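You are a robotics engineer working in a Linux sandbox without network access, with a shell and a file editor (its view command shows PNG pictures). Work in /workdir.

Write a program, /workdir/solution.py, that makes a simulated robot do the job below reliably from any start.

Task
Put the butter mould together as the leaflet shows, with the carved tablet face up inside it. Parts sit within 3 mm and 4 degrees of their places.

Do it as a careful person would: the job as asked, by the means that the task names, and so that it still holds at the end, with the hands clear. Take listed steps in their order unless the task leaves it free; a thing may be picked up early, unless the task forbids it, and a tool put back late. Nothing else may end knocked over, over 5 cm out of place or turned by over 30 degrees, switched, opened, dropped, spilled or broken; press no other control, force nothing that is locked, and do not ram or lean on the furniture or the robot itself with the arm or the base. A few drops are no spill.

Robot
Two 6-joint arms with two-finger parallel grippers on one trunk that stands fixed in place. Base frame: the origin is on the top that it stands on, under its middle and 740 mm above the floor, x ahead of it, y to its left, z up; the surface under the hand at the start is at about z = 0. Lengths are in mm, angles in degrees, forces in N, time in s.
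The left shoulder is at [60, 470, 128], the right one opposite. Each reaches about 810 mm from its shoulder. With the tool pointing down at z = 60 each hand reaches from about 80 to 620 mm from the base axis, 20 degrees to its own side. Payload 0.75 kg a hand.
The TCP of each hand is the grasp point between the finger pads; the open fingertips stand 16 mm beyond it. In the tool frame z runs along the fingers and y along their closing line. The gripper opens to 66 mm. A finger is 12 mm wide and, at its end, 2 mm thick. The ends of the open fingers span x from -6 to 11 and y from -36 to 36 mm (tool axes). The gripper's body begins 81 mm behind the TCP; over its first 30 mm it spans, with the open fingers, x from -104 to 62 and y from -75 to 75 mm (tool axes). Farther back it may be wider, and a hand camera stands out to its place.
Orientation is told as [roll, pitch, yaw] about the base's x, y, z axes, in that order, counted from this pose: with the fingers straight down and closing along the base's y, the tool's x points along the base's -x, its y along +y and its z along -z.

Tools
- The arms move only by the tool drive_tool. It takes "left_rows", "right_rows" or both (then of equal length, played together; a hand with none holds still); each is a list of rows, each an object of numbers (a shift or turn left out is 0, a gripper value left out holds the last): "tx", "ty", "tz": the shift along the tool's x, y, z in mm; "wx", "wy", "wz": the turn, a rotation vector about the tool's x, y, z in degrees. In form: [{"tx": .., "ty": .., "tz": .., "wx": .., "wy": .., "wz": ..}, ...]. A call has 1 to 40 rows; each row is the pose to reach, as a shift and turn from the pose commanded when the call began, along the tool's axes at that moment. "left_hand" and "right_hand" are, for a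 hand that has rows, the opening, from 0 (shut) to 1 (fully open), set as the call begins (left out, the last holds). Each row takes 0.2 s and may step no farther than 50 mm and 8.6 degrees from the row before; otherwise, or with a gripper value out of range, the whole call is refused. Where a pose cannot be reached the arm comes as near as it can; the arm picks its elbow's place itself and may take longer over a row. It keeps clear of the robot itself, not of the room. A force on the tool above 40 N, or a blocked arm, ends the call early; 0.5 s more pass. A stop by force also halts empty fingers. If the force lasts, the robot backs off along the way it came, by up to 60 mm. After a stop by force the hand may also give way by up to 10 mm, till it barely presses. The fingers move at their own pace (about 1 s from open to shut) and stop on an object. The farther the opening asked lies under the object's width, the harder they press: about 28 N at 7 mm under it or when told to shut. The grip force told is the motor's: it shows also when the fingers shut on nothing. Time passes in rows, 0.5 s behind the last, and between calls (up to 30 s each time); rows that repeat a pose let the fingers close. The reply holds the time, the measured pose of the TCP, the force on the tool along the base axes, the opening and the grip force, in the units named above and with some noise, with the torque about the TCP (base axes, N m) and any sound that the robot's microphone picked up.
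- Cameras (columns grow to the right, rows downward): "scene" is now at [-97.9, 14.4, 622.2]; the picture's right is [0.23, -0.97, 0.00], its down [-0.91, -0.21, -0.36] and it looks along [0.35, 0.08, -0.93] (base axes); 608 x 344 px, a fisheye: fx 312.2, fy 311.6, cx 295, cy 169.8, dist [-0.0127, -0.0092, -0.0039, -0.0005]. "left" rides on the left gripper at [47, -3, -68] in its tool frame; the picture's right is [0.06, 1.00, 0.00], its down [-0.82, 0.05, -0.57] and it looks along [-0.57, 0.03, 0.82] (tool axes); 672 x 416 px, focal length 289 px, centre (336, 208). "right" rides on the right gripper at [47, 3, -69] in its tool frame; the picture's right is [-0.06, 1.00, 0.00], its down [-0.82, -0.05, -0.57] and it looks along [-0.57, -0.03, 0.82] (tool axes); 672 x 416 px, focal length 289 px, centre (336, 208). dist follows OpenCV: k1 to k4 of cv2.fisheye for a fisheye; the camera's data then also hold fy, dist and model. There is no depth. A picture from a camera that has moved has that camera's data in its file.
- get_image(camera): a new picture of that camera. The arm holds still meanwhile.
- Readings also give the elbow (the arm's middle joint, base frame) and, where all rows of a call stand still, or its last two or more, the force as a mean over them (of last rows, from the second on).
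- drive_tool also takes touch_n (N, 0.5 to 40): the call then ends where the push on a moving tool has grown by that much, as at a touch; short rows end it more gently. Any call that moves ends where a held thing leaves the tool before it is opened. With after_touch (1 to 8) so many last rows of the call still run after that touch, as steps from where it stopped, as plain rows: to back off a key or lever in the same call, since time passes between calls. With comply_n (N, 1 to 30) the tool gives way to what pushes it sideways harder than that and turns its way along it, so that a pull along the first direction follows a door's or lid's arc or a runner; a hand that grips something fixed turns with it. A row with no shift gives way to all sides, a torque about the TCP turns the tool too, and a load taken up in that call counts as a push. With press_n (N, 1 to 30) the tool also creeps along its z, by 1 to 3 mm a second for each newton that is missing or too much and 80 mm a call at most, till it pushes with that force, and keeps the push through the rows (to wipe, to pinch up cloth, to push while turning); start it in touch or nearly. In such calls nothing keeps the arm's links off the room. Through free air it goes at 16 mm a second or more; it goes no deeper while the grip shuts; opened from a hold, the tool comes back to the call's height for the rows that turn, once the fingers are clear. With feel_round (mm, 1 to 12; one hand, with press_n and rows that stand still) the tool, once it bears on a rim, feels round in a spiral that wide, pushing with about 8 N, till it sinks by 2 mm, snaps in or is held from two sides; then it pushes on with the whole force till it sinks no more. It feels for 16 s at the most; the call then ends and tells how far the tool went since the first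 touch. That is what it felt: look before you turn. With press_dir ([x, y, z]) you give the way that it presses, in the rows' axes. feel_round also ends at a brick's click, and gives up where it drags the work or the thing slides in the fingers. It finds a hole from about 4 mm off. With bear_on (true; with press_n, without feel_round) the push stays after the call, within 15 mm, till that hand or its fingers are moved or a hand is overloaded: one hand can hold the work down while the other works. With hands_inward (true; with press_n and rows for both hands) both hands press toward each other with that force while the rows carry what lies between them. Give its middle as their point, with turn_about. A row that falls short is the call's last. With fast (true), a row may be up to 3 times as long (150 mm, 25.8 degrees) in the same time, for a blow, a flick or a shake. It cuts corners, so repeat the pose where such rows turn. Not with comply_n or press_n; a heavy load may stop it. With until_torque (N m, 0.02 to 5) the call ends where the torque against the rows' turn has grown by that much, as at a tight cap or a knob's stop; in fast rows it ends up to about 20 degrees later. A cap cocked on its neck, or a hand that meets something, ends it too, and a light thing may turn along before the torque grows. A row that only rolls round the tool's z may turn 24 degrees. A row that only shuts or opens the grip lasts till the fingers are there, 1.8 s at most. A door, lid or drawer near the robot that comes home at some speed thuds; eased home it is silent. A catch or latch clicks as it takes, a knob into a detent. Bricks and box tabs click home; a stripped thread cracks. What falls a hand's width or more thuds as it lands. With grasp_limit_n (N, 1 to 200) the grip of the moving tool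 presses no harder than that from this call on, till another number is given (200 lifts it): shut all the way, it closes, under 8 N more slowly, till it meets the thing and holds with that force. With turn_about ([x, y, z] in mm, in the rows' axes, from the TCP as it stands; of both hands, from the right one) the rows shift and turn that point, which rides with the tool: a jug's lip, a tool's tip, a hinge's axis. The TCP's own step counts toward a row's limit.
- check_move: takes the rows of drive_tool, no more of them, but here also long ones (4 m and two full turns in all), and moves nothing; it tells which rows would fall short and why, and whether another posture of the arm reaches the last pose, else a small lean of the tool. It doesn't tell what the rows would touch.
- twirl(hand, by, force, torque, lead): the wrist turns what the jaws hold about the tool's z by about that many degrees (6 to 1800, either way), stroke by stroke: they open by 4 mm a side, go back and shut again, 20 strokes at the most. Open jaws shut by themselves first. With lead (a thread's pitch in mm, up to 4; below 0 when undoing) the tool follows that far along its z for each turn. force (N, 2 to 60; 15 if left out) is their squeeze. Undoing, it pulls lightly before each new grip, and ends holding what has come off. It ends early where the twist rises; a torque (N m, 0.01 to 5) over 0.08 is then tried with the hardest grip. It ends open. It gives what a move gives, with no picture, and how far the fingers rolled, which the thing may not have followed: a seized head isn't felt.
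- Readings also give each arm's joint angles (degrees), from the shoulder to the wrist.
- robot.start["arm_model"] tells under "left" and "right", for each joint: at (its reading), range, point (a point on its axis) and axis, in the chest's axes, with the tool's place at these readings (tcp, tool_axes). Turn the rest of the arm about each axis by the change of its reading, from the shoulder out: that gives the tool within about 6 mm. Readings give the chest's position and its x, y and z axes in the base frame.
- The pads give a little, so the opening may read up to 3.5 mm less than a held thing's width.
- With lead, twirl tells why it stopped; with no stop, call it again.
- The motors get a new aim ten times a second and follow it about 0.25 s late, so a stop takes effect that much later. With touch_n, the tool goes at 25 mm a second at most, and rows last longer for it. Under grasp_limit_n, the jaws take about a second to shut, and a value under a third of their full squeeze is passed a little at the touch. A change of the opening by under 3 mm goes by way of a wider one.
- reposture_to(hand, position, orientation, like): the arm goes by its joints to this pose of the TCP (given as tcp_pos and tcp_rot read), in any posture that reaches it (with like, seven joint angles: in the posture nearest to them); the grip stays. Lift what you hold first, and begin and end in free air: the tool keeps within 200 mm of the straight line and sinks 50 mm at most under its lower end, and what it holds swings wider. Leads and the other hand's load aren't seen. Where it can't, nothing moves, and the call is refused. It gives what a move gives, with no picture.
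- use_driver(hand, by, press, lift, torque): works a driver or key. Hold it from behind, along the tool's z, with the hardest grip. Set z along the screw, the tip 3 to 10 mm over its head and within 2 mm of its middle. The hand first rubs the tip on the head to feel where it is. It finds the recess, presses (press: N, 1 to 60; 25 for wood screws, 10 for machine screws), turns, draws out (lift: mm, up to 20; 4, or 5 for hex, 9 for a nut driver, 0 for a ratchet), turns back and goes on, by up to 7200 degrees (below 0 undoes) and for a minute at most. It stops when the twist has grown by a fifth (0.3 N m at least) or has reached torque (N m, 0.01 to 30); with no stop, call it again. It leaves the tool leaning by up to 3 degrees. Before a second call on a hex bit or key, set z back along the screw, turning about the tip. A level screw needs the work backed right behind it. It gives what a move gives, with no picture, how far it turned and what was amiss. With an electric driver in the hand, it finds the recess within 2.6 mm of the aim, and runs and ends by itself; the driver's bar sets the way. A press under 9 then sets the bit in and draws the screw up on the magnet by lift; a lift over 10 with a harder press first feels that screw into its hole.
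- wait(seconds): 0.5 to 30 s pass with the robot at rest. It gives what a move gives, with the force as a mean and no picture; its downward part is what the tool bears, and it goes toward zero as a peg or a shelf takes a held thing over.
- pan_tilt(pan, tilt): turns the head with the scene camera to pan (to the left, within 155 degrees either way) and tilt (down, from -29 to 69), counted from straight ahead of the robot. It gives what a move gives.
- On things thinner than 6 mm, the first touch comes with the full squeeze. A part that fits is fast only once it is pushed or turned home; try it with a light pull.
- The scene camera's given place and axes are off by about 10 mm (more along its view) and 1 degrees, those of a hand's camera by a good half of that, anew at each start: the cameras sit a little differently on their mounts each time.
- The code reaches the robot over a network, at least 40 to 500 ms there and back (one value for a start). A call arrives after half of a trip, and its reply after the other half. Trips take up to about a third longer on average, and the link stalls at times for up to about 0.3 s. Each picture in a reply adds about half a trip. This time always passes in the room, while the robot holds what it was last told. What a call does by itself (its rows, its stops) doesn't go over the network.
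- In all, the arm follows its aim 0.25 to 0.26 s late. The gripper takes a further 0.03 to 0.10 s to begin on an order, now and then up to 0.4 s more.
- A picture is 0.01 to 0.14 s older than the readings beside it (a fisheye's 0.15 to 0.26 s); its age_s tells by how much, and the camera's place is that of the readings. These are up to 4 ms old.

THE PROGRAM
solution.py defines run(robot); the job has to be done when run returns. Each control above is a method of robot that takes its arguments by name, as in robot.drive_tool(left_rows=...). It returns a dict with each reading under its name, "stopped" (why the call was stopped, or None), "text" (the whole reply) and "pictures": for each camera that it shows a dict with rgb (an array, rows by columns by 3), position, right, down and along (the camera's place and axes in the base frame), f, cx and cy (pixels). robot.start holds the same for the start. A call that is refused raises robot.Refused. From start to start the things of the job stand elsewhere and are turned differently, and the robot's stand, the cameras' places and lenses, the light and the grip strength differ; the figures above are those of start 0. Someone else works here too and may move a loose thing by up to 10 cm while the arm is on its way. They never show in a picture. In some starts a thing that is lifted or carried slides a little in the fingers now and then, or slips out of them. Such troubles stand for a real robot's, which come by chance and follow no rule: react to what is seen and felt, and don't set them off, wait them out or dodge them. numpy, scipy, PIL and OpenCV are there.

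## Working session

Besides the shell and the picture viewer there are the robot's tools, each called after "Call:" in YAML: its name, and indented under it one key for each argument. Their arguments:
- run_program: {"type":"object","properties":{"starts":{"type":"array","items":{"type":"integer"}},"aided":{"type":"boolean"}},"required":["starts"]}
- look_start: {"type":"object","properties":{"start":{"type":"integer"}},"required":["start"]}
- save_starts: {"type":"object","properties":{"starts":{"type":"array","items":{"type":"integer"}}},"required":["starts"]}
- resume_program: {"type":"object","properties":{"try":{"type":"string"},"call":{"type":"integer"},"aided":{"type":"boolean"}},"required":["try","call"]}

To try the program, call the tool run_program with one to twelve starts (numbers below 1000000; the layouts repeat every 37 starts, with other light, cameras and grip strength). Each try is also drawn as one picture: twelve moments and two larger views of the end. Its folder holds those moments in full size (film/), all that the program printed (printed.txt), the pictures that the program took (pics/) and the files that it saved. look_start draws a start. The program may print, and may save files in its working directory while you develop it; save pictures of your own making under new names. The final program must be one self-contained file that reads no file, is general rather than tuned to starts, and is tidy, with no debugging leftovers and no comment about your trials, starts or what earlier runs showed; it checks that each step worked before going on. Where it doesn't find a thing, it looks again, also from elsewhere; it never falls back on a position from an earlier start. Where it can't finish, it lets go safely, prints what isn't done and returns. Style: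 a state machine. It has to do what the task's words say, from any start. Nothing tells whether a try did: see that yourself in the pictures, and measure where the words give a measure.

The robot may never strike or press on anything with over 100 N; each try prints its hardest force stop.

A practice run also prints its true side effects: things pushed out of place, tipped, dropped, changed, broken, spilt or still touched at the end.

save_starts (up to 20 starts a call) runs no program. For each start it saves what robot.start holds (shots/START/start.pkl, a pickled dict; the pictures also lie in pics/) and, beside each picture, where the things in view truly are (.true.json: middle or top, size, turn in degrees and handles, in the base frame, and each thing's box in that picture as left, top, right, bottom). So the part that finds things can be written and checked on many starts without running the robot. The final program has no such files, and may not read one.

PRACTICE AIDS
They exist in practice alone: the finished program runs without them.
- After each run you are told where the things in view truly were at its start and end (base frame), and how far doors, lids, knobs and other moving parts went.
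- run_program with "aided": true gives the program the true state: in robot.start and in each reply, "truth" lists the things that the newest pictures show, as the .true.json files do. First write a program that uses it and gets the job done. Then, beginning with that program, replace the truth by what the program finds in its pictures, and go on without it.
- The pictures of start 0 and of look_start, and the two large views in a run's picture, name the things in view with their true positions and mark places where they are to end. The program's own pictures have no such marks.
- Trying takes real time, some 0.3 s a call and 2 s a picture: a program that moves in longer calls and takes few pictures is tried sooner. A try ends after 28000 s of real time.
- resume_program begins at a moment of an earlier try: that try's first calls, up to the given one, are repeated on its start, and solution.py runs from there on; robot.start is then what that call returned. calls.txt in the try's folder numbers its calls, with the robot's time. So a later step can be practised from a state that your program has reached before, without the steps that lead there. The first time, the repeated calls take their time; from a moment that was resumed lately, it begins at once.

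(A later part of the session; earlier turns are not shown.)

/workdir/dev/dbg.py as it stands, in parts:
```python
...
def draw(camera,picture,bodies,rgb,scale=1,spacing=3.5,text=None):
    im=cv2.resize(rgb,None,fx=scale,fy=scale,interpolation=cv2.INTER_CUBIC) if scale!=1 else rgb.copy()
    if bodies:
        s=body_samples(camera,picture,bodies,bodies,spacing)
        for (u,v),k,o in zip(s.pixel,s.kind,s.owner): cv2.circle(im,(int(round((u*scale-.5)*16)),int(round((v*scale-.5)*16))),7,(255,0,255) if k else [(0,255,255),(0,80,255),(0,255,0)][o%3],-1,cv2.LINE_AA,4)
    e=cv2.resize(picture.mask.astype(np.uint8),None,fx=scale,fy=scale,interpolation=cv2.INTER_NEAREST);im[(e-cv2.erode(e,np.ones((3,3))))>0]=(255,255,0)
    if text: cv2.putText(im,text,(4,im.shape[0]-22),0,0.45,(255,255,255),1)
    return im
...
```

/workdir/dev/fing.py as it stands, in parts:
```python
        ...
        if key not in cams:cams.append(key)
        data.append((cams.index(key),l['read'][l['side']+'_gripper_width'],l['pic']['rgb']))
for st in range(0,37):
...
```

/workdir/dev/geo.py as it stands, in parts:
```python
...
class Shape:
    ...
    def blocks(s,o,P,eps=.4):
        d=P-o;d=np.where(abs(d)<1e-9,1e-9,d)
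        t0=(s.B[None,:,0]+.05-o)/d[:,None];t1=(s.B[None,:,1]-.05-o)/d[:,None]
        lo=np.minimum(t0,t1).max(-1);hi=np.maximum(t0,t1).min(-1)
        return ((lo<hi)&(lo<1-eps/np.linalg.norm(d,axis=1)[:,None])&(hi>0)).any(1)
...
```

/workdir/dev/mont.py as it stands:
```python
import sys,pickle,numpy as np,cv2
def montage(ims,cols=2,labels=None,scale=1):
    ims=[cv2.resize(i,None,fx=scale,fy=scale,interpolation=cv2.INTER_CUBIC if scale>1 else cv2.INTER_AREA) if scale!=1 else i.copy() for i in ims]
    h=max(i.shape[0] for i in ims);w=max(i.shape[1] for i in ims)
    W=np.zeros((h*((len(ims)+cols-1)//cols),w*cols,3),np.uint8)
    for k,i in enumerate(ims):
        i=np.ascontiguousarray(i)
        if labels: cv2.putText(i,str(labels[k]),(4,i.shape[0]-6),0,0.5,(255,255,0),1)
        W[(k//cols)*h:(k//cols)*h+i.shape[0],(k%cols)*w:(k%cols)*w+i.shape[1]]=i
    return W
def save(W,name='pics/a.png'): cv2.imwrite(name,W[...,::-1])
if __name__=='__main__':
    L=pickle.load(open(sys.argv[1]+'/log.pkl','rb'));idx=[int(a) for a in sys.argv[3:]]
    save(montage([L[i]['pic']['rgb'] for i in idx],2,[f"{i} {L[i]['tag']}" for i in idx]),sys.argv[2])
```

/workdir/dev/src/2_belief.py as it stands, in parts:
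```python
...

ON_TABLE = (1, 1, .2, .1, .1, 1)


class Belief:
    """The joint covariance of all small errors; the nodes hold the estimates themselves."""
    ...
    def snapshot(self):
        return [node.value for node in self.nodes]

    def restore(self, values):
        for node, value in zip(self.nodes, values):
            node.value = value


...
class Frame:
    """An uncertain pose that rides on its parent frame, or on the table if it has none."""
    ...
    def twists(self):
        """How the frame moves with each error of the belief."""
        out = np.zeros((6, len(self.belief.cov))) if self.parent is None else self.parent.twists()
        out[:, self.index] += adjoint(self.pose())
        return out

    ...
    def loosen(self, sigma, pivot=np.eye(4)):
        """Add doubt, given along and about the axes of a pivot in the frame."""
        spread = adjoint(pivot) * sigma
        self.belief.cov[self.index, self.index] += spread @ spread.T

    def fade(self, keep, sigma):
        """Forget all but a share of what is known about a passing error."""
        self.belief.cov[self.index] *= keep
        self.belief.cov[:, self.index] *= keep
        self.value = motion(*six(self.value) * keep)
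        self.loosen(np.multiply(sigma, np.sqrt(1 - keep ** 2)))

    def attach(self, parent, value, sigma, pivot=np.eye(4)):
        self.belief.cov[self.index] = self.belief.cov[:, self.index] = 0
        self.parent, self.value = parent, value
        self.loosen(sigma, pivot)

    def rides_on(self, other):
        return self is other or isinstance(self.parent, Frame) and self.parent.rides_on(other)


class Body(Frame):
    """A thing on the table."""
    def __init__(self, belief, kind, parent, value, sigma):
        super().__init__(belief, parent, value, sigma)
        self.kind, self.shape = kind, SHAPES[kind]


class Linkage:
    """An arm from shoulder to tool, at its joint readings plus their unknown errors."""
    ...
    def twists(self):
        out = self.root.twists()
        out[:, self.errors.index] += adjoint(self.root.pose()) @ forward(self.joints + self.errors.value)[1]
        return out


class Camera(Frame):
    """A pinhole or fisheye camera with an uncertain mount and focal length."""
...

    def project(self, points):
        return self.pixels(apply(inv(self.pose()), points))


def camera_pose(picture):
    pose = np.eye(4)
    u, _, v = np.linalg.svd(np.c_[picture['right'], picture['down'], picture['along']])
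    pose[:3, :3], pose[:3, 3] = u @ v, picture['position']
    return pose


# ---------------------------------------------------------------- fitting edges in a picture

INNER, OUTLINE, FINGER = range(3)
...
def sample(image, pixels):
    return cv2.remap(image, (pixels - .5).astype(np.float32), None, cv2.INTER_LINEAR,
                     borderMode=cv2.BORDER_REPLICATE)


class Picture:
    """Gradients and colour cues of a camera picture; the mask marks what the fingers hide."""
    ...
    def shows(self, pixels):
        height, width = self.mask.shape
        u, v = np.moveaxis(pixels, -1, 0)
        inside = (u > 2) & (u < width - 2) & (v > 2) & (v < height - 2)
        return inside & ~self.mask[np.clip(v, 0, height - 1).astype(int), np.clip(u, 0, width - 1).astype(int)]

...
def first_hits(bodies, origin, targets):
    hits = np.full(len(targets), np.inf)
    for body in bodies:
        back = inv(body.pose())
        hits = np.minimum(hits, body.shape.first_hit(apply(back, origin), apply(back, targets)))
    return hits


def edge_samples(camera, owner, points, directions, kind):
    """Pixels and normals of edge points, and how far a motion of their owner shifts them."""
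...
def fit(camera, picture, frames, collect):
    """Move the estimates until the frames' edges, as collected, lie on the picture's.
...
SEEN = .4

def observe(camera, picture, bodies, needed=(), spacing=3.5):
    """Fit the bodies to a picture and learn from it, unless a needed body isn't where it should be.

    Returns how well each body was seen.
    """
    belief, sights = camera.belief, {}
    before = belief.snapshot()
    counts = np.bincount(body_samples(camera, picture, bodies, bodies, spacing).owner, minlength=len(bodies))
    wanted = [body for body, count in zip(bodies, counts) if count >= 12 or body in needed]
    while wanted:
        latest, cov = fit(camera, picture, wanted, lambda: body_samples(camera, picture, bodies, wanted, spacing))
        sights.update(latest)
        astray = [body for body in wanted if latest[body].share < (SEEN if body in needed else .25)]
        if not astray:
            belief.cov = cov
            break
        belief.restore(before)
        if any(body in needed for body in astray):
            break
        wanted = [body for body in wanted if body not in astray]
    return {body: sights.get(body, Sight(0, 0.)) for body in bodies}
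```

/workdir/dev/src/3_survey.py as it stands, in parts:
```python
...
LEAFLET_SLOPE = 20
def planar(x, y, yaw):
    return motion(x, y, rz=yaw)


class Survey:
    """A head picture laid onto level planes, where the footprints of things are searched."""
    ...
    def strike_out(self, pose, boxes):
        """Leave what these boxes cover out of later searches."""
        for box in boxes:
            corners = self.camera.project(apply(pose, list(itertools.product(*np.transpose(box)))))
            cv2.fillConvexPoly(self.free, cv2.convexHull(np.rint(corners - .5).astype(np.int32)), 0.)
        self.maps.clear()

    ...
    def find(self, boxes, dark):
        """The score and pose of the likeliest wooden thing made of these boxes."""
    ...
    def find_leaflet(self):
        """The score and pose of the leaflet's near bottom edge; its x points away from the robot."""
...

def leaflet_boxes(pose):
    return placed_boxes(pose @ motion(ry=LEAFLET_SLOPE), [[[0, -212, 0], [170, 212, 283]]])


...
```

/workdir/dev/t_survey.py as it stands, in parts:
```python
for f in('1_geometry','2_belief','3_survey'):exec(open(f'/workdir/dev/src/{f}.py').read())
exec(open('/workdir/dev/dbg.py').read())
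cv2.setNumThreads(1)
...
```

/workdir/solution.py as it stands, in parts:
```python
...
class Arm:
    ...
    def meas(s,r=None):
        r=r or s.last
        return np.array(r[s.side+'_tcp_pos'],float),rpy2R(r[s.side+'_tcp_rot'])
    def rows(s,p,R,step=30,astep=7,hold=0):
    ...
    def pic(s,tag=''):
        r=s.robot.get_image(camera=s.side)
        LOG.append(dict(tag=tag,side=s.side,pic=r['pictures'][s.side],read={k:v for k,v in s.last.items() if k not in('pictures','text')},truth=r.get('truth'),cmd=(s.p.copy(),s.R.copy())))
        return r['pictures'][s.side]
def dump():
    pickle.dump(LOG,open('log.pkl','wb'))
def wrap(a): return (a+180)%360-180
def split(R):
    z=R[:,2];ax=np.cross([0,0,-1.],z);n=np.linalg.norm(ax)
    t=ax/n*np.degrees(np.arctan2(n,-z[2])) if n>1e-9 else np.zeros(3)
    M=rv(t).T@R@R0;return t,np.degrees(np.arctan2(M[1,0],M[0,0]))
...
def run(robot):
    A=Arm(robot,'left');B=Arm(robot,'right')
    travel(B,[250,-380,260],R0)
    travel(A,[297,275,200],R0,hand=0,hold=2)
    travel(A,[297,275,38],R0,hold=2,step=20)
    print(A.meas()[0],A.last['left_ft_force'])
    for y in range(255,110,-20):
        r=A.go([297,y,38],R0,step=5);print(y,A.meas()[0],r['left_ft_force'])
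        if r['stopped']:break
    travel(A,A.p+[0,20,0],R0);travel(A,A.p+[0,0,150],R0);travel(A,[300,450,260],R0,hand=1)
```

```bash
cd /workdir/dev/src; python3 - <<'E'
s=open('2_belief.py').read()
s=s.replace('''    def project(self, points):
        return self.pixels(apply(inv(self.pose()), points))
''','''    def project(self, points):
        return self.pixels(apply(inv(self.pose()), points))

    def tie(self, frame, sigma):
        """Note that the frame was found in this camera's picture, and so shares its errors."""
        points = apply(frame.pose(), [(x, y, 0) for x in (-40, 40) for y in (-40, 40)] * 2)
        slopes = edge_samples(self, None, points, np.repeat(np.eye(3)[:2], 4, 0), INNER).slope
        rows = slopes[:, :6] @ (frame.twists() - self.twists())
        rows[:, self.zoom.index] += slopes[:, 6:]
        spread = self.belief.cov @ rows.T
        self.belief.cov = self.belief.cov - spread @ inv(rows @ spread + sigma ** 2 * np.eye(8)) @ spread.T
''')
s=s.replace('''ON_TABLE = (1, 1, .2, .1, .1, 1)
''','''ON_TABLE = (60, 60, .2, .1, .1, 10)
''')
s=s.replace('''        self.kind, self.shape = kind, SHAPES[kind]
''','''        self.kind, self.shape = kind, SHAPES[kind]
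        self.grooves = 0.
''')
open('2_belief.py','w').write(s)
s=open('3_survey.py').read()
s=s[:s.index('def leaflet_boxes')]
s+='''LEAFLET_FACE = motion(ry=LEAFLET_SLOPE)
FIXTURES = [block(100, 100, 0, 700)] + [box for s in BOTH for box in (
    block(190, 190, 0, 25, x=60, y=s * 470), block(120, 120, 0, 170, x=60, y=s * 470))]


class Scene:
    """All things on the table, as far as they have been found."""

    def __init__(self, robot, belief):
        self.robot, self.belief = robot, belief
        robot.pan_tilt(pan=0, tilt=63)
        picture = robot.get_image(camera='scene')['pictures']['scene']
        self.camera = Camera(belief, None, camera_pose(picture), (8, 8, 12, .9, .9, .9), picture)
        self.leaflet = Frame(belief, None, np.eye(4), ON_TABLE)
        self.things = [Body(belief, kind, None, np.eye(4), ON_TABLE)
                       for kind in ('base', 'side holder', 'end holder', 'rammer', 'tablet', 'clamp', 'clamp')]
        self.lost = set(self.things) | {self.leaflet}
        for holder in self.things[1:3]:
            kind, seats = RACKS[holder.kind]
            self.things += [Body(belief, kind, holder, seat, (1, 1, .2, 1, .1, .5)) for seat in seats]
        self.base = self.things[0]

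    def all(self, kind):
        return [thing for thing in self.things if thing.kind == kind]

    def known(self):
        return [thing for thing in self.things if not any(thing.rides_on(lost) for lost in self.lost)]

    def obstacles(self, without=None):
        sets = [placed_boxes(thing.pose(), thing.shape.hulls) for thing in self.known() if thing is not without]
        if self.leaflet not in self.lost:
            sets.append(placed_boxes(self.leaflet.pose() @ LEAFLET_FACE, [[[0, -215, 0], [170, 215, 283]]]))
        return join_boxes(sets + [placed_boxes(np.eye(4), FIXTURES)])

    def outline(self, thing):
        """The boxes that a thing and what stands in it show from afar."""
        boxes = [block(105, 14, LEG_HEIGHT, 46) if thing.kind == 'clamp' else thing.shape.blocks[0]]
        for other in self.things:
            if other.parent is thing and other.kind in ('side', 'end'):
                boxes.append(np.sort(apply(other.value, other.shape.bounds), 0).round())
        return np.array(boxes)

    def survey(self):
        """Check all things in a head picture, and search it for those that are lost."""
        picture = Picture(self.robot.get_image(camera='scene')['pictures']['scene']['rgb'])
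        search = Survey(self.camera, picture)
        if self.leaflet in self.lost or self.leaflet_moved(search):
            score, pose = search.find_leaflet()
            if score > .55:
                self.put(self.leaflet, pose, 5)
        if self.leaflet not in self.lost:
            search.strike_out(self.leaflet.pose() @ LEAFLET_FACE, [[[0, -215, 0], [10, 215, 283]]])
        self.confirm(picture)
        for thing in self.known():
            search.strike_out(thing.pose(), thing.shape.hulls)
        for thing in [thing for thing in self.things if thing in self.lost]:
            boxes = self.outline(thing)
            score, pose = search.find(boxes, thing.shape.dark)
            if score > (.25 if thing.kind == 'clamp' else .5):
                search.strike_out(pose, boxes)
                self.put(thing, pose, 2)
        self.confirm(picture)

    def leaflet_moved(self, search):
        return norm(search.find_leaflet()[1][:2, 3] - self.leaflet.pose()[:2, 3]) > 20

    def put(self, thing, pose, sigma):
        thing.attach(None, pose, ON_TABLE)
        self.camera.tie(thing, sigma)
        self.lost.discard(thing)

    def confirm(self, picture):
        """Count as lost what stands on the table but doesn't show where it is believed to be."""
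        if self.known():
            sights = observe(self.camera, picture, self.known(), spacing=2, least=.5)
            self.lost |= {thing for thing, sight in sights.items() if thing.parent is None and sight.share < .5}
'''
open('3_survey.py','w').write(s)
s=open('2_belief.py').read()
s=s.replace("def observe(camera, picture, bodies, needed=(), spacing=3.5):","def observe(camera, picture, bodies, needed=(), spacing=3.5, least=.25):").replace("(SEEN if body in needed else .25)","(SEEN if body in needed else least)")
open('2_belief.py','w').write(s)
E
cat > 4_arm.py <<'E'


# ---------------------------------------------------------------- arms

class Trouble(Exception):
    """A step didn't go as it should."""


class Slipped(Trouble):
    """The hand has lost what it held."""


class Missing(Trouble):
    """A thing isn't where it was believed to be."""


FULL_OPENING = 66.
TIP = np.array([2.8, 0, 16])
FINGER_LINE = np.array([[18., 23.6, -34.6], [7.7, 2.1, 16], [7.7, 0, 16], [-2.1, 0, 16], [-21.9, 5.4, -40]])
HAND_BOXES = [[[-104, -75, -115], [62, 75, -81]], [[-50, -50, -230], [50, 50, -115]], [[25, -25, -100], [75, 25, -58]]]
FINGER_BOXES = np.array([[[-4, 0, 8], [9, 5, 16]], [[-9, 0, -6], [12, 11, 8]], [[-20, 0, -34], [18, 24, -6]],
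                         [[-25, 0, -81], [22, 45, -34]]])
SLACK = (.8, .8, .8, .25, .25, .25)
LONGEST_REACH, SHORTEST_REACH = 590., 135.
FRICTION = np.array([.2, .7, .5, .35, .45, .3])
IDLE_JOINTS = np.array([1, 0, 0, 1, 0, 1])
SHAKE = (1.8, 1.8, -1.6, -1.6, 1.4, 1.4, -1.2, -1.2, 1., 1., -.8, -.8, 0)
CLEARANCE = 22.


def hand_boxes(opening):
    finger = FINGER_BOXES + [0, opening / 2, 0]
    return np.r_[HAND_BOXES, finger, np.sort(finger * [1, -1, 1], 1)]


def wrist_of(pose):
    return pose[..., :3, 3] - HAND * pose[..., :3, 2]


def distance(a, b):
    """How far a hand moves between two poses, with a degree counted as a mm and a half."""
    step = six(inv(a) @ b)
    return norm(step[:3]) + 1.5 * norm(step[3:])


class Arm:
    """An arm with its gripper and camera. Poses given to it are true poses of the tool."""

    def __init__(self, robot, belief, scene, side):
        self.robot, self.scene, self.side = robot, scene, side
        self.outward = 1 if side == 'left' else -1
        self.shoulder = motion(60, 470 * self.outward, 128)
        self.linkage = Linkage(belief, self.shoulder)
        self.tool = Frame(belief, Frame(belief, self.linkage, np.eye(4), (.7, .3, .7, .2, .3, .2)), np.eye(4), SLACK)
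        self.read(robot.start)
        picture = robot.start['pictures'][side]
        self.camera = Camera(belief, self.tool, inv(self.reading) @ camera_pose(picture), (3.5, 3, 6.5, .35, .35, .35), picture)
        self.held, self.held_width = None, 0.
        self.bias, self.trend = np.zeros(6), np.zeros(6)
        self.looked_from = self.reading
        self.command = self.reading
        self.aim = self.linkage.joints
        self.read(robot.reposture_to(hand=side, position=list(robot.start[side + '_tcp_pos']),
                                     orientation=list(robot.start[side + '_tcp_rot'])))

    def read(self, reply):
        roll, pitch, yaw = reply[self.side + '_tcp_rot']
        self.reading = motion(*reply[self.side + '_tcp_pos'], rz=yaw) @ motion(ry=pitch) @ motion(rx=roll) @ DOWN
        self.linkage.joints = inverse(inv(self.shoulder) @ self.reading)
        self.opening = reply[self.side + '_gripper_width']
        self.force = np.array(reply[self.side + '_ft_force'])

    def pose(self):
        return self.tool.pose()

    def joints_for(self, pose):
        """The joint readings at which the tool truly has this pose."""
        beyond = self.tool.parent.value @ self.tool.value
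        joints = inverse(inv(self.linkage.root.pose()) @ pose @ inv(beyond)) - self.linkage.errors.value
        return wrap(joints)

    def stretch(self, poses):
        return norm(wrist_of(poses) - self.shoulder[:3, 3], axis=-1)

    def reaches(self, pose):
        joints = self.joints_for(pose)
        return self.stretch(pose) < LONGEST_REACH + 4 and (joints > JOINT_RANGE[0]).all() and (joints < JOINT_RANGE[1]).all()

    def within_reach(self, pose):
        """The pose, shifted toward or away from the shoulder if it is out of reach."""
        wrist = wrist_of(pose) - self.shoulder[:3, 3]
        radius = norm(wrist[:2])
        wanted = np.clip(radius, SHORTEST_REACH, np.sqrt(max(LONGEST_REACH ** 2 - wrist[2] ** 2, SHORTEST_REACH ** 2)))
        return motion(*wrist[:2] * (wanted / radius - 1)) @ pose

    # ---- paths

    def chart(self, pose):
        """Place, lean and turn of a tool pose; the turn counts as the wrist has to make it."""
        axis = np.cross([0, 0, -1.], pose[:3, 2])
        lean = axis / (norm(axis) + 1e-12) * np.degrees(np.arctan2(norm(axis), -pose[2, 2]))
        turn = heading((inv(motion(0, 0, 0, *lean)) @ pose @ DOWN)[:, 0])
        joints = self.joints_for(pose)
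        near = joints[0] - joints[5] - self.linkage.errors.value[5]
        return np.r_[pose[:3, 3], lean[:2], near + wrap(turn - near)]

    def line(self, corners, pace, turn_pace=7.):
        """Poses along straight legs between corners of the chart."""
        poses = []
        for a, b in zip(corners, corners[1:]):
            count = int(np.ceil(max(norm(b[:3] - a[:3]) / pace, (norm(b[3:5] - a[3:5]) + abs(b[5] - a[5])) / turn_pace)))
            for u in np.linspace(a, b, count + 1)[1:]:
                poses.append(self.within_reach(motion(*u[:5]) @ motion(rz=u[5]) @ DOWN))
        return poses

    def clearance(self, poses, obstacles, opening):
        poses = np.asarray(poses)
        gap = gaps(poses, hand_boxes(opening), obstacles)
        if self.held is not None:
            gap = np.minimum(gap, gaps(poses @ self.held.value, self.held.shape.hulls, obstacles))
        return gap

    def route(self, goal, pace, margin):
        """The lowest way to the goal that keeps clear of things: up, across, maybe round, and down."""
        obstacles = self.scene.obstacles(without=self.held)
        start, end = self.chart(self.pose()), self.chart(goal)
        middle, best = (start + end) / 2, (-np.inf, None)
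        detours = [np.r_[middle[:2] + shift, 0, middle[3:5], turn] for shift in ((-70, 0), (0, 90), (0, -90), (70, 0), (-140, 0))
                   for turn in (middle[5], start[5], end[5])]
        options = [(rise, None) for rise in range(0, 200, 20)]
        options += [(rise, via) for via in detours for rise in range(0, 200, 40)]
        for rise, via in sorted(options, key=lambda option: option[0] + 70 * (option[1] is not None)):
            corners = [np.r_[u[:2], max(start[2], end[2]) + rise, u[3:]] for u in (start, via, end) if u is not None]
            poses = self.line([start] + corners + [end], pace) or [goal]
            aside = np.min([[norm(pose[:2, 3] - other[:2, 3]) + 90 * norm(pose[:3, 0] - other[:3, 0]) for pose in poses]
                            for other in (self.pose(), goal)], 0)
            spare = self.clearance(poses, obstacles, self.opening) - np.minimum(margin, aside)
            spare = np.where(aside > 4, spare, 0).min()
            if spare > best[0] and all(self.reaches(pose) for pose in poses[2::2]):
                best = spare, poses
                if spare >= 0:
                    break
        if best[0] < -margin * .6:
            raise Trouble('there is no clear way for the %s arm' % self.side)
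        return best[1]

    # ---- driving

    def play(self, commands, opening=None):
        """Drive through commanded joint angles, in as few calls as the rows' limits allow."""
        poses, last = [], inverse(inv(self.shoulder) @ self.command)
        for joints in commands:
            step = six(inv(forward(last)[0]) @ forward(joints)[0])
            count = int(max(norm(step[:3]) / 45, norm(step[3:]) / 8.2)) + 1
            poses += [self.shoulder @ forward(between)[0] for between in np.linspace(last, joints, count + 1)[1:]]
            last = joints
        while poses:
            rows = list(itertools.takewhile(lambda row: norm(row[3:]) < 165, (six(inv(self.command) @ pose) for pose in poses[:40])))
            order = {self.side + '_rows': [dict(zip(('tx', 'ty', 'tz', 'wx', 'wy', 'wz'), map(float, row))) for row in rows]}
            if opening is not None:
                order[self.side + '_hand'] = float(np.clip(opening / FULL_OPENING, 0, 1))
            reply = self.robot.drive_tool(**order)
            self.read(reply)
            self.command, poses = poses[len(rows) - 1], poses[len(rows):]
            if reply['stopped']:
                self.command, self.aim = self.reading, self.linkage.joints
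            if self.held is not None and opening is None and self.opening < self.held_width - 5:
                raise Slipped('the %s slipped from the fingers' % self.held.kind)
            if reply['stopped']:
                raise Trouble(reply['stopped'])

    def lead(self, joints, trend):
        """What a command must add to joint angles for sag, and for friction along the trend."""
        load = norm(forward(joints)[0][:2, 3]) / 330
        return self.bias + trend * FRICTION * [1, load, 1, 1, 1, 1] - [0, .9 * load, .35, 0, 0, 0]

    def follow(self, poses, shake=False, opening=None):
        """Drive through poses; a fading shake frees the joints that friction would hold off their aim."""
        targets = [self.joints_for(pose) for pose in poses]
        if shake:
            targets += targets[-1:] * (len(SHAKE) - len(targets))
        commands, last = [], self.linkage.joints
        for i, joints in enumerate(targets):
            self.trend = np.where(abs(joints - last) > .04, np.sign(joints - last), self.trend)
            left = len(targets) - i
            if shake and left <= len(SHAKE):
                self.trend = np.where(IDLE_JOINTS, SHAKE[-left], self.trend)
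            commands.append(joints + self.lead(joints, self.trend))
            last = joints if i else self.linkage.joints * 0 + joints
        self.aim = targets[-1]
        self.play(commands + commands[-1:], opening)

    def slide(self, goal, pace, shake=False, opening=None):
        """Go straight to a pose near by."""
        self.follow(self.line([self.chart(self.pose()), self.chart(goal)], pace, pace / 2) or [goal], shake, opening)

    def settle(self, goal, pace=4.):
        """Go straight to a pose in free air, and learn how far the joints lag there."""
        self.slide(goal, pace, shake=True)
        self.bias += .6 * np.clip(self.aim - self.linkage.joints, -1, 1)

    def travel(self, goal, margin=CLEARANCE, opening=None):
        self.follow(self.route(goal, 42. if self.held is None else 28., margin), opening=opening)

    def rise(self, height, pace=6.):
        """Go straight up, and on if the arm sags."""
        goal = raised(self.pose(), height)
        self.slide(goal, pace)
        short = goal[2, 3] - self.pose()[2, 3]
        if short > max(2, height / 4):
            self.slide(raised(goal, short), pace)

    def set_fingers(self, opening):
        joints = inverse(inv(self.shoulder) @ self.command)
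        self.play([joints] * 2, opening)
        for _ in range(4):
            before = self.opening
            self.play([joints], opening)
            if abs(self.opening - before) < .6:
                break

    def rest_pose(self, swing=25):
        """A pose on the arm's own side, out of the head camera's way."""
        return self.shoulder @ motion(rz=self.outward * swing) @ motion(x=260, z=125) @ motion(rz=-self.outward * swing) @ DOWN

    def park(self, swing=25):
        if distance(self.pose(), self.rest_pose(swing)) > 70:
            self.travel(self.rest_pose(swing))

    # ---- seeing

    def finger_lines(self):
        return [apply(self.pose(), (FINGER_LINE + [0, self.opening / 2, 0]) * [1, s, 1]) for s in BOTH]

    def finger_samples(self):
        points, directions = [], []
        for sign, line in zip(BOTH, self.finger_lines()):
            for a, b, count in ((line[0], line[1], 30), (line[2], line[3], 8), (line[3], line[4], 30)):
                points.append(np.linspace(a, b, count + 4)[3:-1])
                directions.append(np.tile(-sign * (b - a) / norm(b - a), (count, 1)))
        points = np.concatenate(points)
        return edge_samples(self.camera, np.zeros(len(points), int), points, np.concatenate(directions), FINGER)

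    def snap(self):
        return self.robot.get_image(camera=self.side)['pictures'][self.side]['rgb']

    def calibrate(self):
        """Learn where the camera sits on the hand from the fingers' outline; tells if they were seen."""
        belief = self.camera.belief
        before = belief.snapshot()
        sights, cov = fit(self.camera, Picture(self.snap()), [self.tool], self.finger_samples)
        if sights[self.tool].share < .55:
            belief.restore(before)
            return False
        belief.cov = cov
        return True

    def finger_mask(self, size):
        mask = np.zeros(size, np.uint8)
        for sign, line in zip(BOTH, self.finger_lines()):
            pixels = self.camera.project(line)
            sideways = self.camera.project(line[:1] + sign * 300 * self.pose()[:3, 1])
            downward = pixels[4] + 5 * (pixels[4] - pixels[3])
            outline = np.r_[sideways, pixels, [downward, [sideways[0, 0], downward[1]]]]
            cv2.fillPoly(mask, [np.rint(outline).astype(np.int32)], 1)
        return cv2.dilate(mask, np.ones((9, 9))) > 0

    def look(self, *needed):
        """Fit all that the hand camera shows; the needed things have to be where they are expected."""
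        self.tool.fade(.95 * np.exp(-distance(self.looked_from, self.reading) / 250), SLACK)
        self.looked_from = self.reading
        rgb = self.snap()
        self.picture = Picture(rgb, self.finger_mask(rgb.shape[:2]))
        sights = observe(self.camera, self.picture, self.scene.known(), needed)
        for thing in needed:
            if sights[thing].share < SEEN:
                raise Missing(thing)
        for side in self.scene.all('side'):
            if side in sights and sights[side].share > SEEN and abs(side.grooves) < 3:
                self.find_grooves(side)
        return sights

    def find_grooves(self, side):
        """Weigh on which face a side has its grooves, by their dark mouths in its top edge."""
        eye = self.camera.pose()[:3, 3]
        for x in (-GROOVE_X, GROOVE_X):
            points = apply(side.pose(), [(x + dx, y, SIDE_HEIGHT + .1) for y in (4.5, -4.5, -.5) for dx in (-3, 0, 3)])
            pixels = self.camera.project(points)
            if norm(points[0] - eye) < 260 and self.picture.shows(pixels).all() \
                    and (first_hits(self.scene.known(), eye, points) > 1).all():
                ahead, behind, middle = sample(self.picture.light, pixels.reshape(3, 3, 2)).mean(1)
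                side.grooves += np.clip(4 * (abs(ahead - middle) - abs(behind - middle)) / middle, -1, 1)
        if side.grooves < 0:
            side.grooves = -side.grooves
            side.attach(side.parent, side.value @ HALF_TURN, (.7, .7, .2, 1, .1, .5))
E
cat > 5_plan.py <<'E'


# ---------------------------------------------------------------- choosing grasps and places

# How a part is held: its width and the opening round it, the height of its top, how deep the
# fingertips go, the turns and shifts that are allowed, and a point that the camera should see.
Grip = namedtuple('Grip', 'width opening top depth turns shifts landmark')
GRIPS = {
    'base': Grip(51, 62, BASE_TOP, 6, (0, 180), (0,), (0, 27)),
    'tablet': Grip(50, 66, 18, 9.5, (0, 180), (0, 12), (48, 18)),
    'side': Grip(14, 40, 64, 24, (0, 180), (0, 12, 22), (60, 64)),
    'end': Grip(10, 36, 56, 22, (0, 180), (0,), (30, 0)),
    'clamp': Grip(14, 36, 46, 12.5, (0, 180), (0, 10, 18), (52, 0)),
    'rammer': Grip(27, 52, 64, 29, (90, 270, 0, 180), (0,), (34, 24)),
}
PITCHES = (0, 8, -8, 16, -16, 25, -25)

# Where the parts sit in the base, and the heights above that at which they can catch on a rim.
RIM = SLOT_FLOOR + SIDE_HEIGHT
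SEATS = {
    'tablet': [motion(z=BASE_TOP - FOOT_HEIGHT)],
    'side': [motion(y=-SLOT_Y, z=SLOT_FLOOR), motion(y=SLOT_Y, z=SLOT_FLOOR) @ HALF_TURN],
    'end': [motion(x=s * GROOVE_X, z=BASE_TOP, rz=90) for s in BOTH],
    'clamp': [motion(x=s * NOTCH_X, z=RIM - NOTCH_DEPTH - LEG_HEIGHT, rz=90) for s in BOTH],
    'rammer': [motion(z=RIM - PLUG_HEIGHT)],
}
GATES = {'tablet': (FOOT_HEIGHT,), 'side': (18.5, BASE_TOP - SLOT_FLOOR), 'end': (RIM - BASE_TOP,),
         'clamp': (NOTCH_DEPTH + LEG_HEIGHT, NOTCH_DEPTH), 'rammer': (PLUG_HEIGHT,)}
ORDER = ('tablet', 'side', 'side', 'end', 'end', 'clamp', 'clamp', 'rammer')
ABOVE = 18.

Plan = namedtuple('Plan', 'cost arm part grasp parent seat')


def grasps(kind, camera_x=47.):
    """Tool poses in the part's frame, each with a cost for being awkward or hiding the part."""
    grip, found = GRIPS[kind], []
    for turn, shift, pitch in itertools.product(grip.turns, grip.shifts, PITCHES[:3] if kind in ('base', 'tablet') else PITCHES):
        pad = motion(-shift, 0, grip.top - grip.depth / 2, ry=pitch) @ DOWN @ motion(*[0, 0, grip.depth / 2] - TIP)
        reach, height = grip.landmark
        if kind == 'rammer' and turn % 180 == 0:
            reach = 56
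        hidden = apply(inv(pad), [-reach, 0, height])[0] - (camera_x - 9)
        found.append((motion(rz=turn) @ pad, (pitch / 18) ** 2 + (shift / 22) ** 2 + min(2, max(0, hidden / 7)) ** 2))
    return found


def strain(stretch):
    """The cost of working with the arm stretched this far."""
    return (np.maximum(stretch - 520, 0) / 35) ** 2 + np.maximum(stretch - LONGEST_REACH + 4, 0) * 3


def either_way(kind, seat):
    return [seat] if kind == 'side' else [seat, seat @ HALF_TURN]


def approach_height(kind, parent):
    return ABOVE + (0 if parent is None else GATES[kind][0])


def best_plan(scene, arms, parts, parent, seats):
    """The easiest way for one arm to bring one of the parts to one of the seats, or None."""
    options = []
    origin = np.eye(4) if parent is None else parent.pose()
    for arm, part in itertools.product(arms, parts):
        for (grasp, cost), seat in itertools.product(grasps(part.kind, arm.camera.value[0, 3]), seats):
            pick, place = part.pose() @ grasp, origin @ seat @ grasp
            ends = np.array([raised(pick, GRIPS[part.kind].depth + 12), raised(place, approach_height(part.kind, parent))])
            stretch = arm.stretch(ends)
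            if stretch.max() < LONGEST_REACH:
                options.append(Plan(cost + strain(stretch) @ [.5, 1], arm, part, grasp, parent, seat))
    best = None
    for plan in sorted(options, key=lambda option: option.cost):
        if best is not None and plan.cost > best.cost:
            break
        cost, spins = plan.cost, []
        obstacles, boxes = scene.obstacles(without=plan.part), hand_boxes(GRIPS[plan.part.kind].opening)
        near = scene.obstacles(without=plan.part, beside=(parent, plan.part.parent))
        for pose in (plan.part.pose() @ plan.grasp, origin @ plan.seat @ plan.grasp):
            poses = [pose, raised(pose, 25)]
            gap = min(gaps(poses, boxes, near).min(), gaps(poses, HAND_BOXES, obstacles).min())
            spins.append(plan.arm.joints_for(pose)[5])
            cost += (max(0, 25 - gap) / 10) ** 2 + (max(0, abs(spins[-1]) - 145) / 8) ** 2
            if gap < 2 or not plan.arm.reaches(pose):
                cost = np.inf
        cost += abs(spins[1] - spins[0]) / 250
        if cost < (np.inf if best is None else best.cost):
            best = plan._replace(cost=cost)
    return best


def free_places(scene, part, xs, ys, yaws):
    """Poses for a part on the table, and how far each keeps from other things."""
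    poses = np.array([planar(*place) for place in itertools.product(xs, ys, yaws)])
    obstacles = scene.obstacles(without=part)
    return poses, np.concatenate([gaps(batch, part.shape.hulls, obstacles) for batch in np.array_split(poses, 8)])


def base_sites(scene, arms):
    """Poses for the base from best to worst: in reach for all parts, with room round it."""
    base = scene.base
    here = base.pose()
    sites, room = free_places(scene, base, range(130, 381, 12), range(-156, 157, 12), range(-90, 90, 15))
    sites = np.r_[[here], sites[room > 15]]
    room = np.r_[gaps([here], base.shape.hulls, scene.obstacles(without=base)), room[room > 15]]
    headroom = gaps(sites, [block(290, 230, 130, 260)], scene.obstacles(without=base))
    turn = np.degrees(np.arccos(np.clip(abs(sites[:, :2, 0] @ here[:2, 0]), 0, 1)))
    cost = 3 + norm(sites[:, :2, 3] - here[:2, 3], axis=1) / 100 + turn / 60
    cost[0] = 0
    cost += (np.maximum(40 - room, 0) / 12) ** 2 + (np.maximum(25 - headroom, 0) / 20) ** 2
    for kind, seats in SEATS.items():
        for part, seat in zip(scene.all(kind), seats):
            least = np.full(len(sites), 25.)
            for arm, (grasp, own) in itertools.product(arms, grasps(kind)):
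                own += .5 * strain(arm.stretch(raised(part.pose() @ grasp, GRIPS[kind].depth + 12)))
                if own < 25:
                    for turned in either_way(kind, seat):
                        place = raised(turned @ grasp, approach_height(kind, base))
                        least = np.minimum(least, own + strain(arm.stretch(sites @ place)))
            cost += least
    return sites[np.argsort(cost)]


def shared_places(scene, arms, part):
    """Free poses on the table where both arms reach a part, the easiest first."""
    poses, room = free_places(scene, part, range(-60, 361, 20), range(-120, 121, 20), range(0, 360, 45))
    above = raised(poses @ DOWN, GRIPS[part.kind].top + ABOVE)
    cost = sum(strain(arm.stretch(above)) for arm in arms) + (np.maximum(70 - room, 0) / 15) ** 2
    return poses[[i for i in np.argsort(cost) if room[i] > 20]]
E
cat > 6_job.py <<'E'


# ---------------------------------------------------------------- the job

class State(Enum):
    PREPARE = auto()
    SURVEY = auto()
    CHOOSE = auto()
    INSPECT = auto()
    GRASP = auto()
    CARRY = auto()
    INSERT = auto()
    RELEASE = auto()
    CHECK = auto()
    FINISH = auto()
    GIVE_UP = auto()
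    DONE = auto()


HOVER = 5.


class Job:
    """The state machine. Each state is a method that returns the next state."""

    def __init__(self, robot):
        self.robot, self.belief = robot, Belief()
        self.scene = Scene(robot, self.belief)
        self.arms = [Arm(robot, self.belief, self.scene, side) for side in ('left', 'right')]
        self.placed = {}
        self.sited = False
        self.plan = None
        self.troubles = 0

    def run(self):
        state = State.PREPARE
        while state is not State.DONE:
            try:
                state = getattr(self, state.name.lower())()
            except (Trouble, self.robot.Refused) as trouble:
                state = self.recover(state, trouble)

    def recover(self, state, trouble):
        print('trouble in', state.name, repr(trouble), getattr(trouble.args[0], 'kind', ''))
        return State.DONE

    # ---- finding things

    def prepare(self):
        """Take both hands out of the head camera's way, and learn how their cameras sit."""
        self.scene.survey()
        for arm in self.arms:
            arm.travel(arm.rest_pose(), margin=60)
            for opening in (16, FULL_OPENING):
                arm.set_fingers(opening)
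                if not arm.calibrate():
                    raise Trouble('the fingers were not seen')
        return State.SURVEY

    def survey(self):
        for swing in (25, 100, -10):
            for arm in self.arms:
                arm.park(swing)
            self.scene.survey()
            if not self.scene.lost:
                return State.CHOOSE
        raise Trouble('not found: ' + ', '.join(getattr(thing, 'kind', 'leaflet') for thing in self.scene.lost))

    def choose(self):
        """Plan the next step of the leaflet."""
        if len(self.placed) == len(ORDER):
            return State.FINISH
        self.plan = None if self.sited else self.plan_base()
        if self.plan is None:
            self.sited = True
            self.plan = self.plan_part(ORDER[len(self.placed)])
        return State.INSPECT

    def plan_base(self):
        """How to bring the base to where the arms can work on it; None if it stands well."""
        base = self.scene.base
        for site in base_sites(self.scene, self.arms)[:150]:
            if distance(site, base.pose()) < 1:
                break
            plan = best_plan(self.scene, self.arms, [base], None, either_way('base', site))
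            if plan is not None:
                return plan
        return None

    def free_seats(self, kind):
        taken = [seat for part, seat in self.placed.items() if part.kind == kind]
        return [turned for seat in SEATS[kind] for turned in either_way(kind, seat)
                if all(norm(seat[:3, 3] - other[:3, 3]) > 20 for other in taken)]

    def plan_part(self, kind):
        """How to fit a part of this kind, or else how to set it down in the other arm's reach."""
        parts = [part for part in self.scene.all(kind) if part not in self.placed]
        plan = best_plan(self.scene, self.arms, parts, self.scene.base, self.free_seats(kind))
        if plan is not None:
            return plan
        for part in parts:
            for place in shared_places(self.scene, self.arms, part)[:60]:
                plan = best_plan(self.scene, self.arms, [part], None, [place])
                if plan is not None:
                    return plan
        raise Trouble('no arm can bring the %s to the base' % kind)

    def inspect(self):
        """Look at the part from well above, and choose the grasp anew with what that shows."""
        _, arm, part, grasp, parent, seat = self.plan
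        for other in self.arms:
            if other is not arm:
                other.park()
        for shift, height in ((45, 125), (20, 85), (70, 95)):
            view = arm.within_reach(raised(part.pose() @ grasp @ motion(x=shift), height))
            arm.travel(view, margin=35, opening=FULL_OPENING)
            arm.look(part)
            if part.kind != 'side' or part.grooves > .8:
                break
        seats = either_way(part.kind, seat) if parent is None else self.free_seats(part.kind)
        self.plan = best_plan(self.scene, [arm], [part], parent, seats)
        return State.CHOOSE if self.plan is None else State.GRASP

    # ---- moving a part

    def grasp(self):
        _, arm, part, grasp, _, _ = self.plan
        grip = GRIPS[part.kind]
        arm.travel(raised(part.pose() @ grasp, grip.depth + 30), opening=grip.opening)
        for _ in range(3):
            arm.settle(raised(part.pose() @ grasp, grip.depth + 10))
            arm.look(part)
            miss = six(inv(raised(part.pose() @ grasp, grip.depth + 10)) @ arm.pose())
            if norm(miss[:2]) < 3 and norm(miss[3:]) < 1.5:
                break
        arm.settle(part.pose() @ grasp)
        if (arm.pose() - part.pose() @ grasp)[2, 3] > 3:
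            raise Trouble('the fingers did not get round the %s' % part.kind)
        held = inv(arm.pose()) @ part.pose()
        arm.set_fingers(0)
        if not grip.width - 5 < arm.opening < grip.width + 3:
            raise Trouble('the fingers did not close on the %s' % part.kind)
        self.take(arm, part, held, grasp)
        arm.rise(8 if part.kind == 'base' else 25)
        return State.CARRY

    @staticmethod
    def take(arm, part, held, grasp):
        """Hang the part on the tool; the shutting fingers have centred it and turned it square."""
        error = six(held @ grasp)
        free = part.kind == 'rammer'
        value = motion(*error * [1, 0, 1, free, 1, free]) @ inv(grasp)
        arm.held, arm.held_width = part, arm.opening
        part.attach(arm.tool, value, (1.5, .4, 1.5, 2.5 if free else .6, 2, 2.5 if free else .5), grasp @ motion(z=6))

    def target(self):
        """Where the held part has to go, in the light of how the sides really stand."""
        _, _, part, _, parent, seat = self.plan
        if parent is None:
            return seat
        sides = [side for side in self.placed if side.kind == 'side']
        if part.kind == 'side':
            return parent.pose() @ seat @ motion(y=-.5)
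        if not sides:
            return parent.pose() @ seat
        marks = sorted((apply(side.value, [seat[0, 3] * np.sign(side.value[0, 0]), 0, SIDE_HEIGHT]) for side in sides),
                       key=lambda mark: mark[1])
        middle = (marks[0] + marks[1]) / 2
        return parent.pose() @ motion(*middle[:2], rz=heading(marks[1] - marks[0]) - 90) @ motion(x=-seat[0, 3]) @ seat

    def tool_for(self, height):
        return raised(self.target(), height) @ inv(self.plan.part.value)

    def miss(self):
        """How the held part stands from its target, in the target's axes."""
        return six(inv(self.target()) @ self.plan.part.pose())

    def carry(self):
        _, arm, part, grasp, parent, _ = self.plan
        if parent is None:
            arm.travel(self.tool_for(8 if part.kind == 'base' else ABOVE), margin=14 if part.kind == 'base' else CLEARANCE)
        else:
            arm.travel(arm.within_reach(self.tool_for(GATES[part.kind][0] + 32)))
        part.loosen((2, .1, 2, .2, 2, .2), grasp @ motion(z=6))
        arm.look(*([part] if parent is None else [part, parent]))
        return State.INSERT

    def insert(self):
        """Lower the part; where it catches on a rim, lift it, look and aim again."""
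        _, arm, part, grasp, parent, _ = self.plan
        gates = () if parent is None else GATES[part.kind]
        for gate in gates:
            for attempt in range(12):
                if gate == gates[0] or attempt:
                    self.aim(gate + HOVER)
                arm.slide(self.tool_for(gate - 3.5), 2.5)
                if self.miss()[2] < gate - 1.7:
                    break
                arm.rise(HOVER + 6)
            else:
                raise Trouble('the %s does not go in' % part.kind)
        arm.slide(self.tool_for(-2.5), 4)
        if self.miss()[2] > 1.5:
            arm.slide(self.tool_for(-5), 2)
        return State.RELEASE

    def aim(self, height):
        """Hold the part this high over its target, corrected by pictures."""
        _, arm, part, grasp, parent, _ = self.plan
        for _ in range(3):
            arm.settle(self.tool_for(height), 2.)
            part.loosen((.2, .05, .2, .1, .3, .1), grasp @ motion(z=6))
            arm.look(part, parent)
            miss = self.miss()
            if norm(miss[:2]) < 1 and norm(miss[3:]) < 1:
                break
            arm.rise(8)

    def release(self):
        _, arm, part, _, parent, seat = self.plan
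        arm.slide(arm.pose(), 2)
        pose = part.pose()
        arm.held = None
        arm.set_fingers(GRIPS[part.kind].opening)
        if parent is None:
            part.attach(None, planar(*pose[:2, 3], heading(pose[:, 0])), (2, 2, .2, .1, .1, 1.5))
        else:
            height = max(0, (inv(self.target()) @ pose)[2, 3])
            part.attach(parent, raised(seat, height / 2), (.7, .7, .5 + height, 1, .3 + height, .6))
            for other in self.placed:
                other.loosen((.3, .3, .1, .5, .1, .2))
            parent.loosen((1, 1, 0, 0, 0, .5))
        arm.rise(GRIPS[part.kind].depth + 25)
        return State.CHECK

    def check(self):
        _, arm, part, grasp, parent, seat = self.plan
        arm.travel(arm.within_reach(raised(part.pose() @ grasp @ motion(x=45), 80)), opening=FULL_OPENING)
        arm.look(part)
        if parent is None:
            self.sited = True
            return State.CHOOSE
        error = six(inv(seat) @ part.value)
        if norm(error[:3]) > 2.2 or norm(error[3:]) > 3:
            raise Trouble('the %s is not seated: %s' % (part.kind, error))
        self.placed[part] = seat
        return State.CHOOSE

    def finish(self):
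        for arm in self.arms:
            arm.park()
        print('The butter mould is together.')
        return State.DONE


def run(robot):
    Job(robot).run()
E
python3 - <<'E'
s=open('3_survey.py').read()
s=s.replace('''    def obstacles(self, without=None):
        sets = [placed_boxes(thing.pose(), thing.shape.hulls) for thing in self.known() if thing is not without]
''','''    def obstacles(self, without=None, beside=()):
        """The boxes of all but one thing, and but the frames named beside it with all they carry."""
        sets = [placed_boxes(thing.pose(), thing.shape.hulls) for thing in self.known()
                if thing is not without and not any(thing.rides_on(other) for other in beside)]
''')
open('3_survey.py','w').write(s)
s=open('4_arm.py').read()
s=s.replace("last = joints if i else self.linkage.joints * 0 + joints","last = joints")
open('4_arm.py','w').write(s)
E
cat > ../hook.py <<'E'


# ======== DEV HOOKS (not part of the final program)
exec(open('/workdir/dev/dbg.py').read())
import os,traceback
cv2.setNumThreads(1)
DEV=dict(n=0,job=None,clock=0,truth=None,log=open('dev.txt','w'),rec=[],t0=time.time())
os.makedirs('ov',exist_ok=True)
def dlog(*a): print(f"[{DEV['clock']:5.0f}]",*a,file=DEV['log'],flush=True)
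class Spy:
    def __init__(s,robot): s._r=robot;s.start=robot.start;s.Refused=robot.Refused;s.calls=0
    def __getattr__(s,name):
        def call(**kw):
            s.calls+=1;r=getattr(s._r,name)(**kw)
            DEV['clock']=r.get('clock',DEV['clock']);DEV['call']=s.calls
            if r.get('truth'):DEV['truth']=r['truth']
            if r.get('stopped'):dlog('STOPPED',r['stopped'])
            for w in('sound','heard','thud','click'):
                if w in r.get('text',''):dlog('TEXT',[l for l in r['text'].split('\n') if w in l]);break
            if name=='get_image':DEV['rgb']=r['pictures'][kw['camera']]['rgb']
            return r
        return call
_observe=observe
def observe(camera,picture,bodies,needed=(),**kw):
    t=time.process_time();n=DEV['n']=DEV['n']+1;rgb=DEV['rgb']
    B=camera.belief;before={b:inv(camera.pose())@b.pose() for b in bodies}
    if DEV.get('keep',True):
        pickle.dump((camera,bodies,needed,kw,picture.mask),open(f'ov/{n:03d}.pkl','wb'));cv2.imwrite(f'ov/{n:03d}.png',rgb[...,::-1])
    s=_observe(camera,picture,bodies,needed,**kw)
    txt=' '.join(f"{'*'*(b in needed)}{b.kind[:4] if ' ' not in b.kind else b.kind[0]+'h'}:{v.count}/{v.share:.2f}" for b,v in s.items() if v.count)
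    mv=[six(inv(before[b])@inv(camera.pose())@b.pose()).round(1) for b in needed]
    dlog(f'  pic {n} call {DEV["call"]} ({time.process_time()-t:.1f}s)',txt,*mv)
    cv2.imwrite(f'ov/{n:03d}.jpg',draw(camera,picture,bodies,rgb,text=f"{n} {DEV.get('state')} "+txt)[...,::-1],[1,92])
    return s
_play=Arm.play
def play(self,commands,opening=None):
    q0=self.linkage.joints
    try:_play(self,commands,opening)
    finally:
        DEV['rec'].append(dict(side=self.side,state=DEV.get('state'),q0=q0,cmd=np.array(commands),aim=self.aim,q=self.linkage.joints,trend=self.trend.copy(),bias=self.bias.copy(),force=self.force,held=self.held and self.held.kind,width=self.opening,clock=DEV['clock']))
        j=DEV['job']
        if DEV.get('state')=='insert' and self.held: dlog(f'    n{len(commands)} miss',j.miss().round(1),'F',self.force.round(),'dq',(self.aim-self.linkage.joints).round(2),'w',self.opening)
Arm.play=play
def _wrap(name):
    f=getattr(Job,name)
    def g(self,*a):
        DEV['state']=name;p=self.plan
        dlog(name.upper(),f'call {DEV["call"]}',*([p.arm.side,p.part.kind,'w',p.arm.opening] if p and name not in('choose','survey','finish') else []),*([repr(a[1]),getattr(a[1].args[0],'kind','')] if name=='recover' else []))
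        r=f(self,*a);p=self.plan
        if name in('choose','inspect') and p: dlog(f'  plan {p.arm.side} {p.part.kind} cost {p.cost:.1f} grasp',six(p.grasp@DOWN).round(),'at',p.part.pose()[:3,3].round(),'seat',six(p.seat).round())
        if name=='check' and p and p.parent is not None: dlog('  seated',six(inv(p.seat)@p.part.value).round(1))
        if name=='carry' and p: dlog('  in hand',six(p.part.value@p.grasp).round(1),'errors',p.arm.linkage.errors.value.round(1))
        if name=='prepare': dlog('  mounts',*[a.camera.value[:3,3].round(1) for a in self.arms])
        return r
    setattr(Job,name,g)
for _n in [s.name.lower() for s in State if hasattr(Job,s.name.lower())]+['recover']:_wrap(_n)
def run(robot):
    try:
        job=DEV['job']=Job(Spy(robot));job.run()
    except Exception: dlog(traceback.format_exc());print(traceback.format_exc()[-600:])
    pickle.dump(DEV['rec'],open('rec.pkl','wb'));print(f"cpu {time.process_time():.0f} real {time.time()-DEV['t0']:.0f}")
E
cat > ../build.sh <<'E'
#!/bin/bash
cd /workdir; cat dev/src/[1-9]_*.py > dev/clean.py
if [ "$1" = clean ]; then cp dev/clean.py solution.py; else cat dev/clean.py dev/hook.py $1 > solution.py; fi
python3 -m py_compile solution.py && wc -l solution.py
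E
cat > ../ov.py <<'E'
import sys,cv2,glob
from mont import *
d=glob.glob(f'/workdir/runs/{sys.argv[1]}*start{sys.argv[2]}')[0];a=sys.argv[3:];ext='jpg';scale=1
if a[0]=='raw':ext='png';a=a[1:]
ims=[cv2.imread(f'{d}/ov/{int(i):03d}.{ext}')[...,::-1] for i in a]
save(montage(ims,2 if len(ims)>2 else 1,scale=1 if len(ims)>2 else 2),'/workdir/pics/a.png')
E
chmod +x ../build.sh; ../build.sh
```

```text
1480 solution.py
```

Call:
run_program:
  starts: [1]
  aided: true

```text
start 1: the program ran to its end; ended at 4 s after 5 calls; force stops 0; side effects: none; picture: runs/009_start1/film.png
truly, at the start (base frame, mm): butter mould base middle [214.0, 55.0, 14.0], turned -51.0 degrees; carved tablet middle [307.0, -358.0, 9.0], turned -112.0 degrees; grooved side middle [155.0, 311.0, 38.0], turned -95.0 degrees; end board middle [310.0, 417.0, 34.0], turned -79.0 degrees; wooden clamp middle [177.0, -126.0, 23.0], turned -88.0 degrees; grooved side middle [211.0, 306.0, 38.0], turned -95.0 degrees; end board middle [329.0, 323.0, 34.0], turned -79.0 degrees; wooden clamp middle [269.0, -173.0, 23.0], turned -104.0 degrees; butter rammer middle [187.0, -300.0, 32.0], turned -81.0 degrees; end holder middle [319.0, 370.0, 8.0], turned -79.0 degrees; side holder middle [183.0, 309.0, 8.0], turned -95.0 degrees; leaflet middle [523.0, -6.0, 133.0], turned -98.0 degrees
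truly, at the end (base frame, mm): butter mould base middle [214.0, 55.0, 14.0], turned -51.0 degrees; carved tablet middle [307.0, -358.0, 9.0], turned -112.0 degrees; grooved side middle [155.0, 311.0, 38.0], turned -95.0 degrees; end board middle [310.0, 417.0, 34.0], turned -79.0 degrees; wooden clamp middle [177.0, -126.0, 23.0], turned -88.0 degrees; grooved side middle [211.0, 306.0, 38.0], turned -95.0 degrees; end board middle [329.0, 323.0, 34.0], turned -79.0 degrees; wooden clamp middle [269.0, -173.0, 23.0], turned -104.0 degrees; butter rammer middle [187.0, -300.0, 32.0], turned -81.0 degrees; end holder middle [319.0, 370.0, 8.0], turned -79.0 degrees; side holder middle [183.0, 309.0, 8.0], turned -95.0 degrees; leaflet middle [523.0, -6.0, 133.0], turned -98.0 degrees
    ~~~~~~~~~~~~~~~~~^^
  File "solution.py", line 724, in survey
    self.confirm(picture)
    ~~~~~~~~~~~~^^^^^^^^^
  File "solution.py", line 737, in confirm
    sights = observe(self.camera, picture, self.known(), spacing=2, least=.5)
  File "solution.py", line 1447, in observe
    pickle.dump((camera,bodies,needed,kw,picture.mask),open(f'ov/{n:03d}.pkl','wb'));cv2.imwrite(f'ov/{n:03d}.png',rgb[...,::-1])
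    ~~~~~~~~~~~^^^^^^^^^^^^^^^^^^^^^^^^^^^^^^^^^^^^^^^^^^^^^^^^^^^^^^^^^^^^^^^^^^^^^
_pickle.PicklingError: Can't pickle <class '<run_path>.Camera'>: import of module '<run_path>' failed

cpu 2 real 10
```

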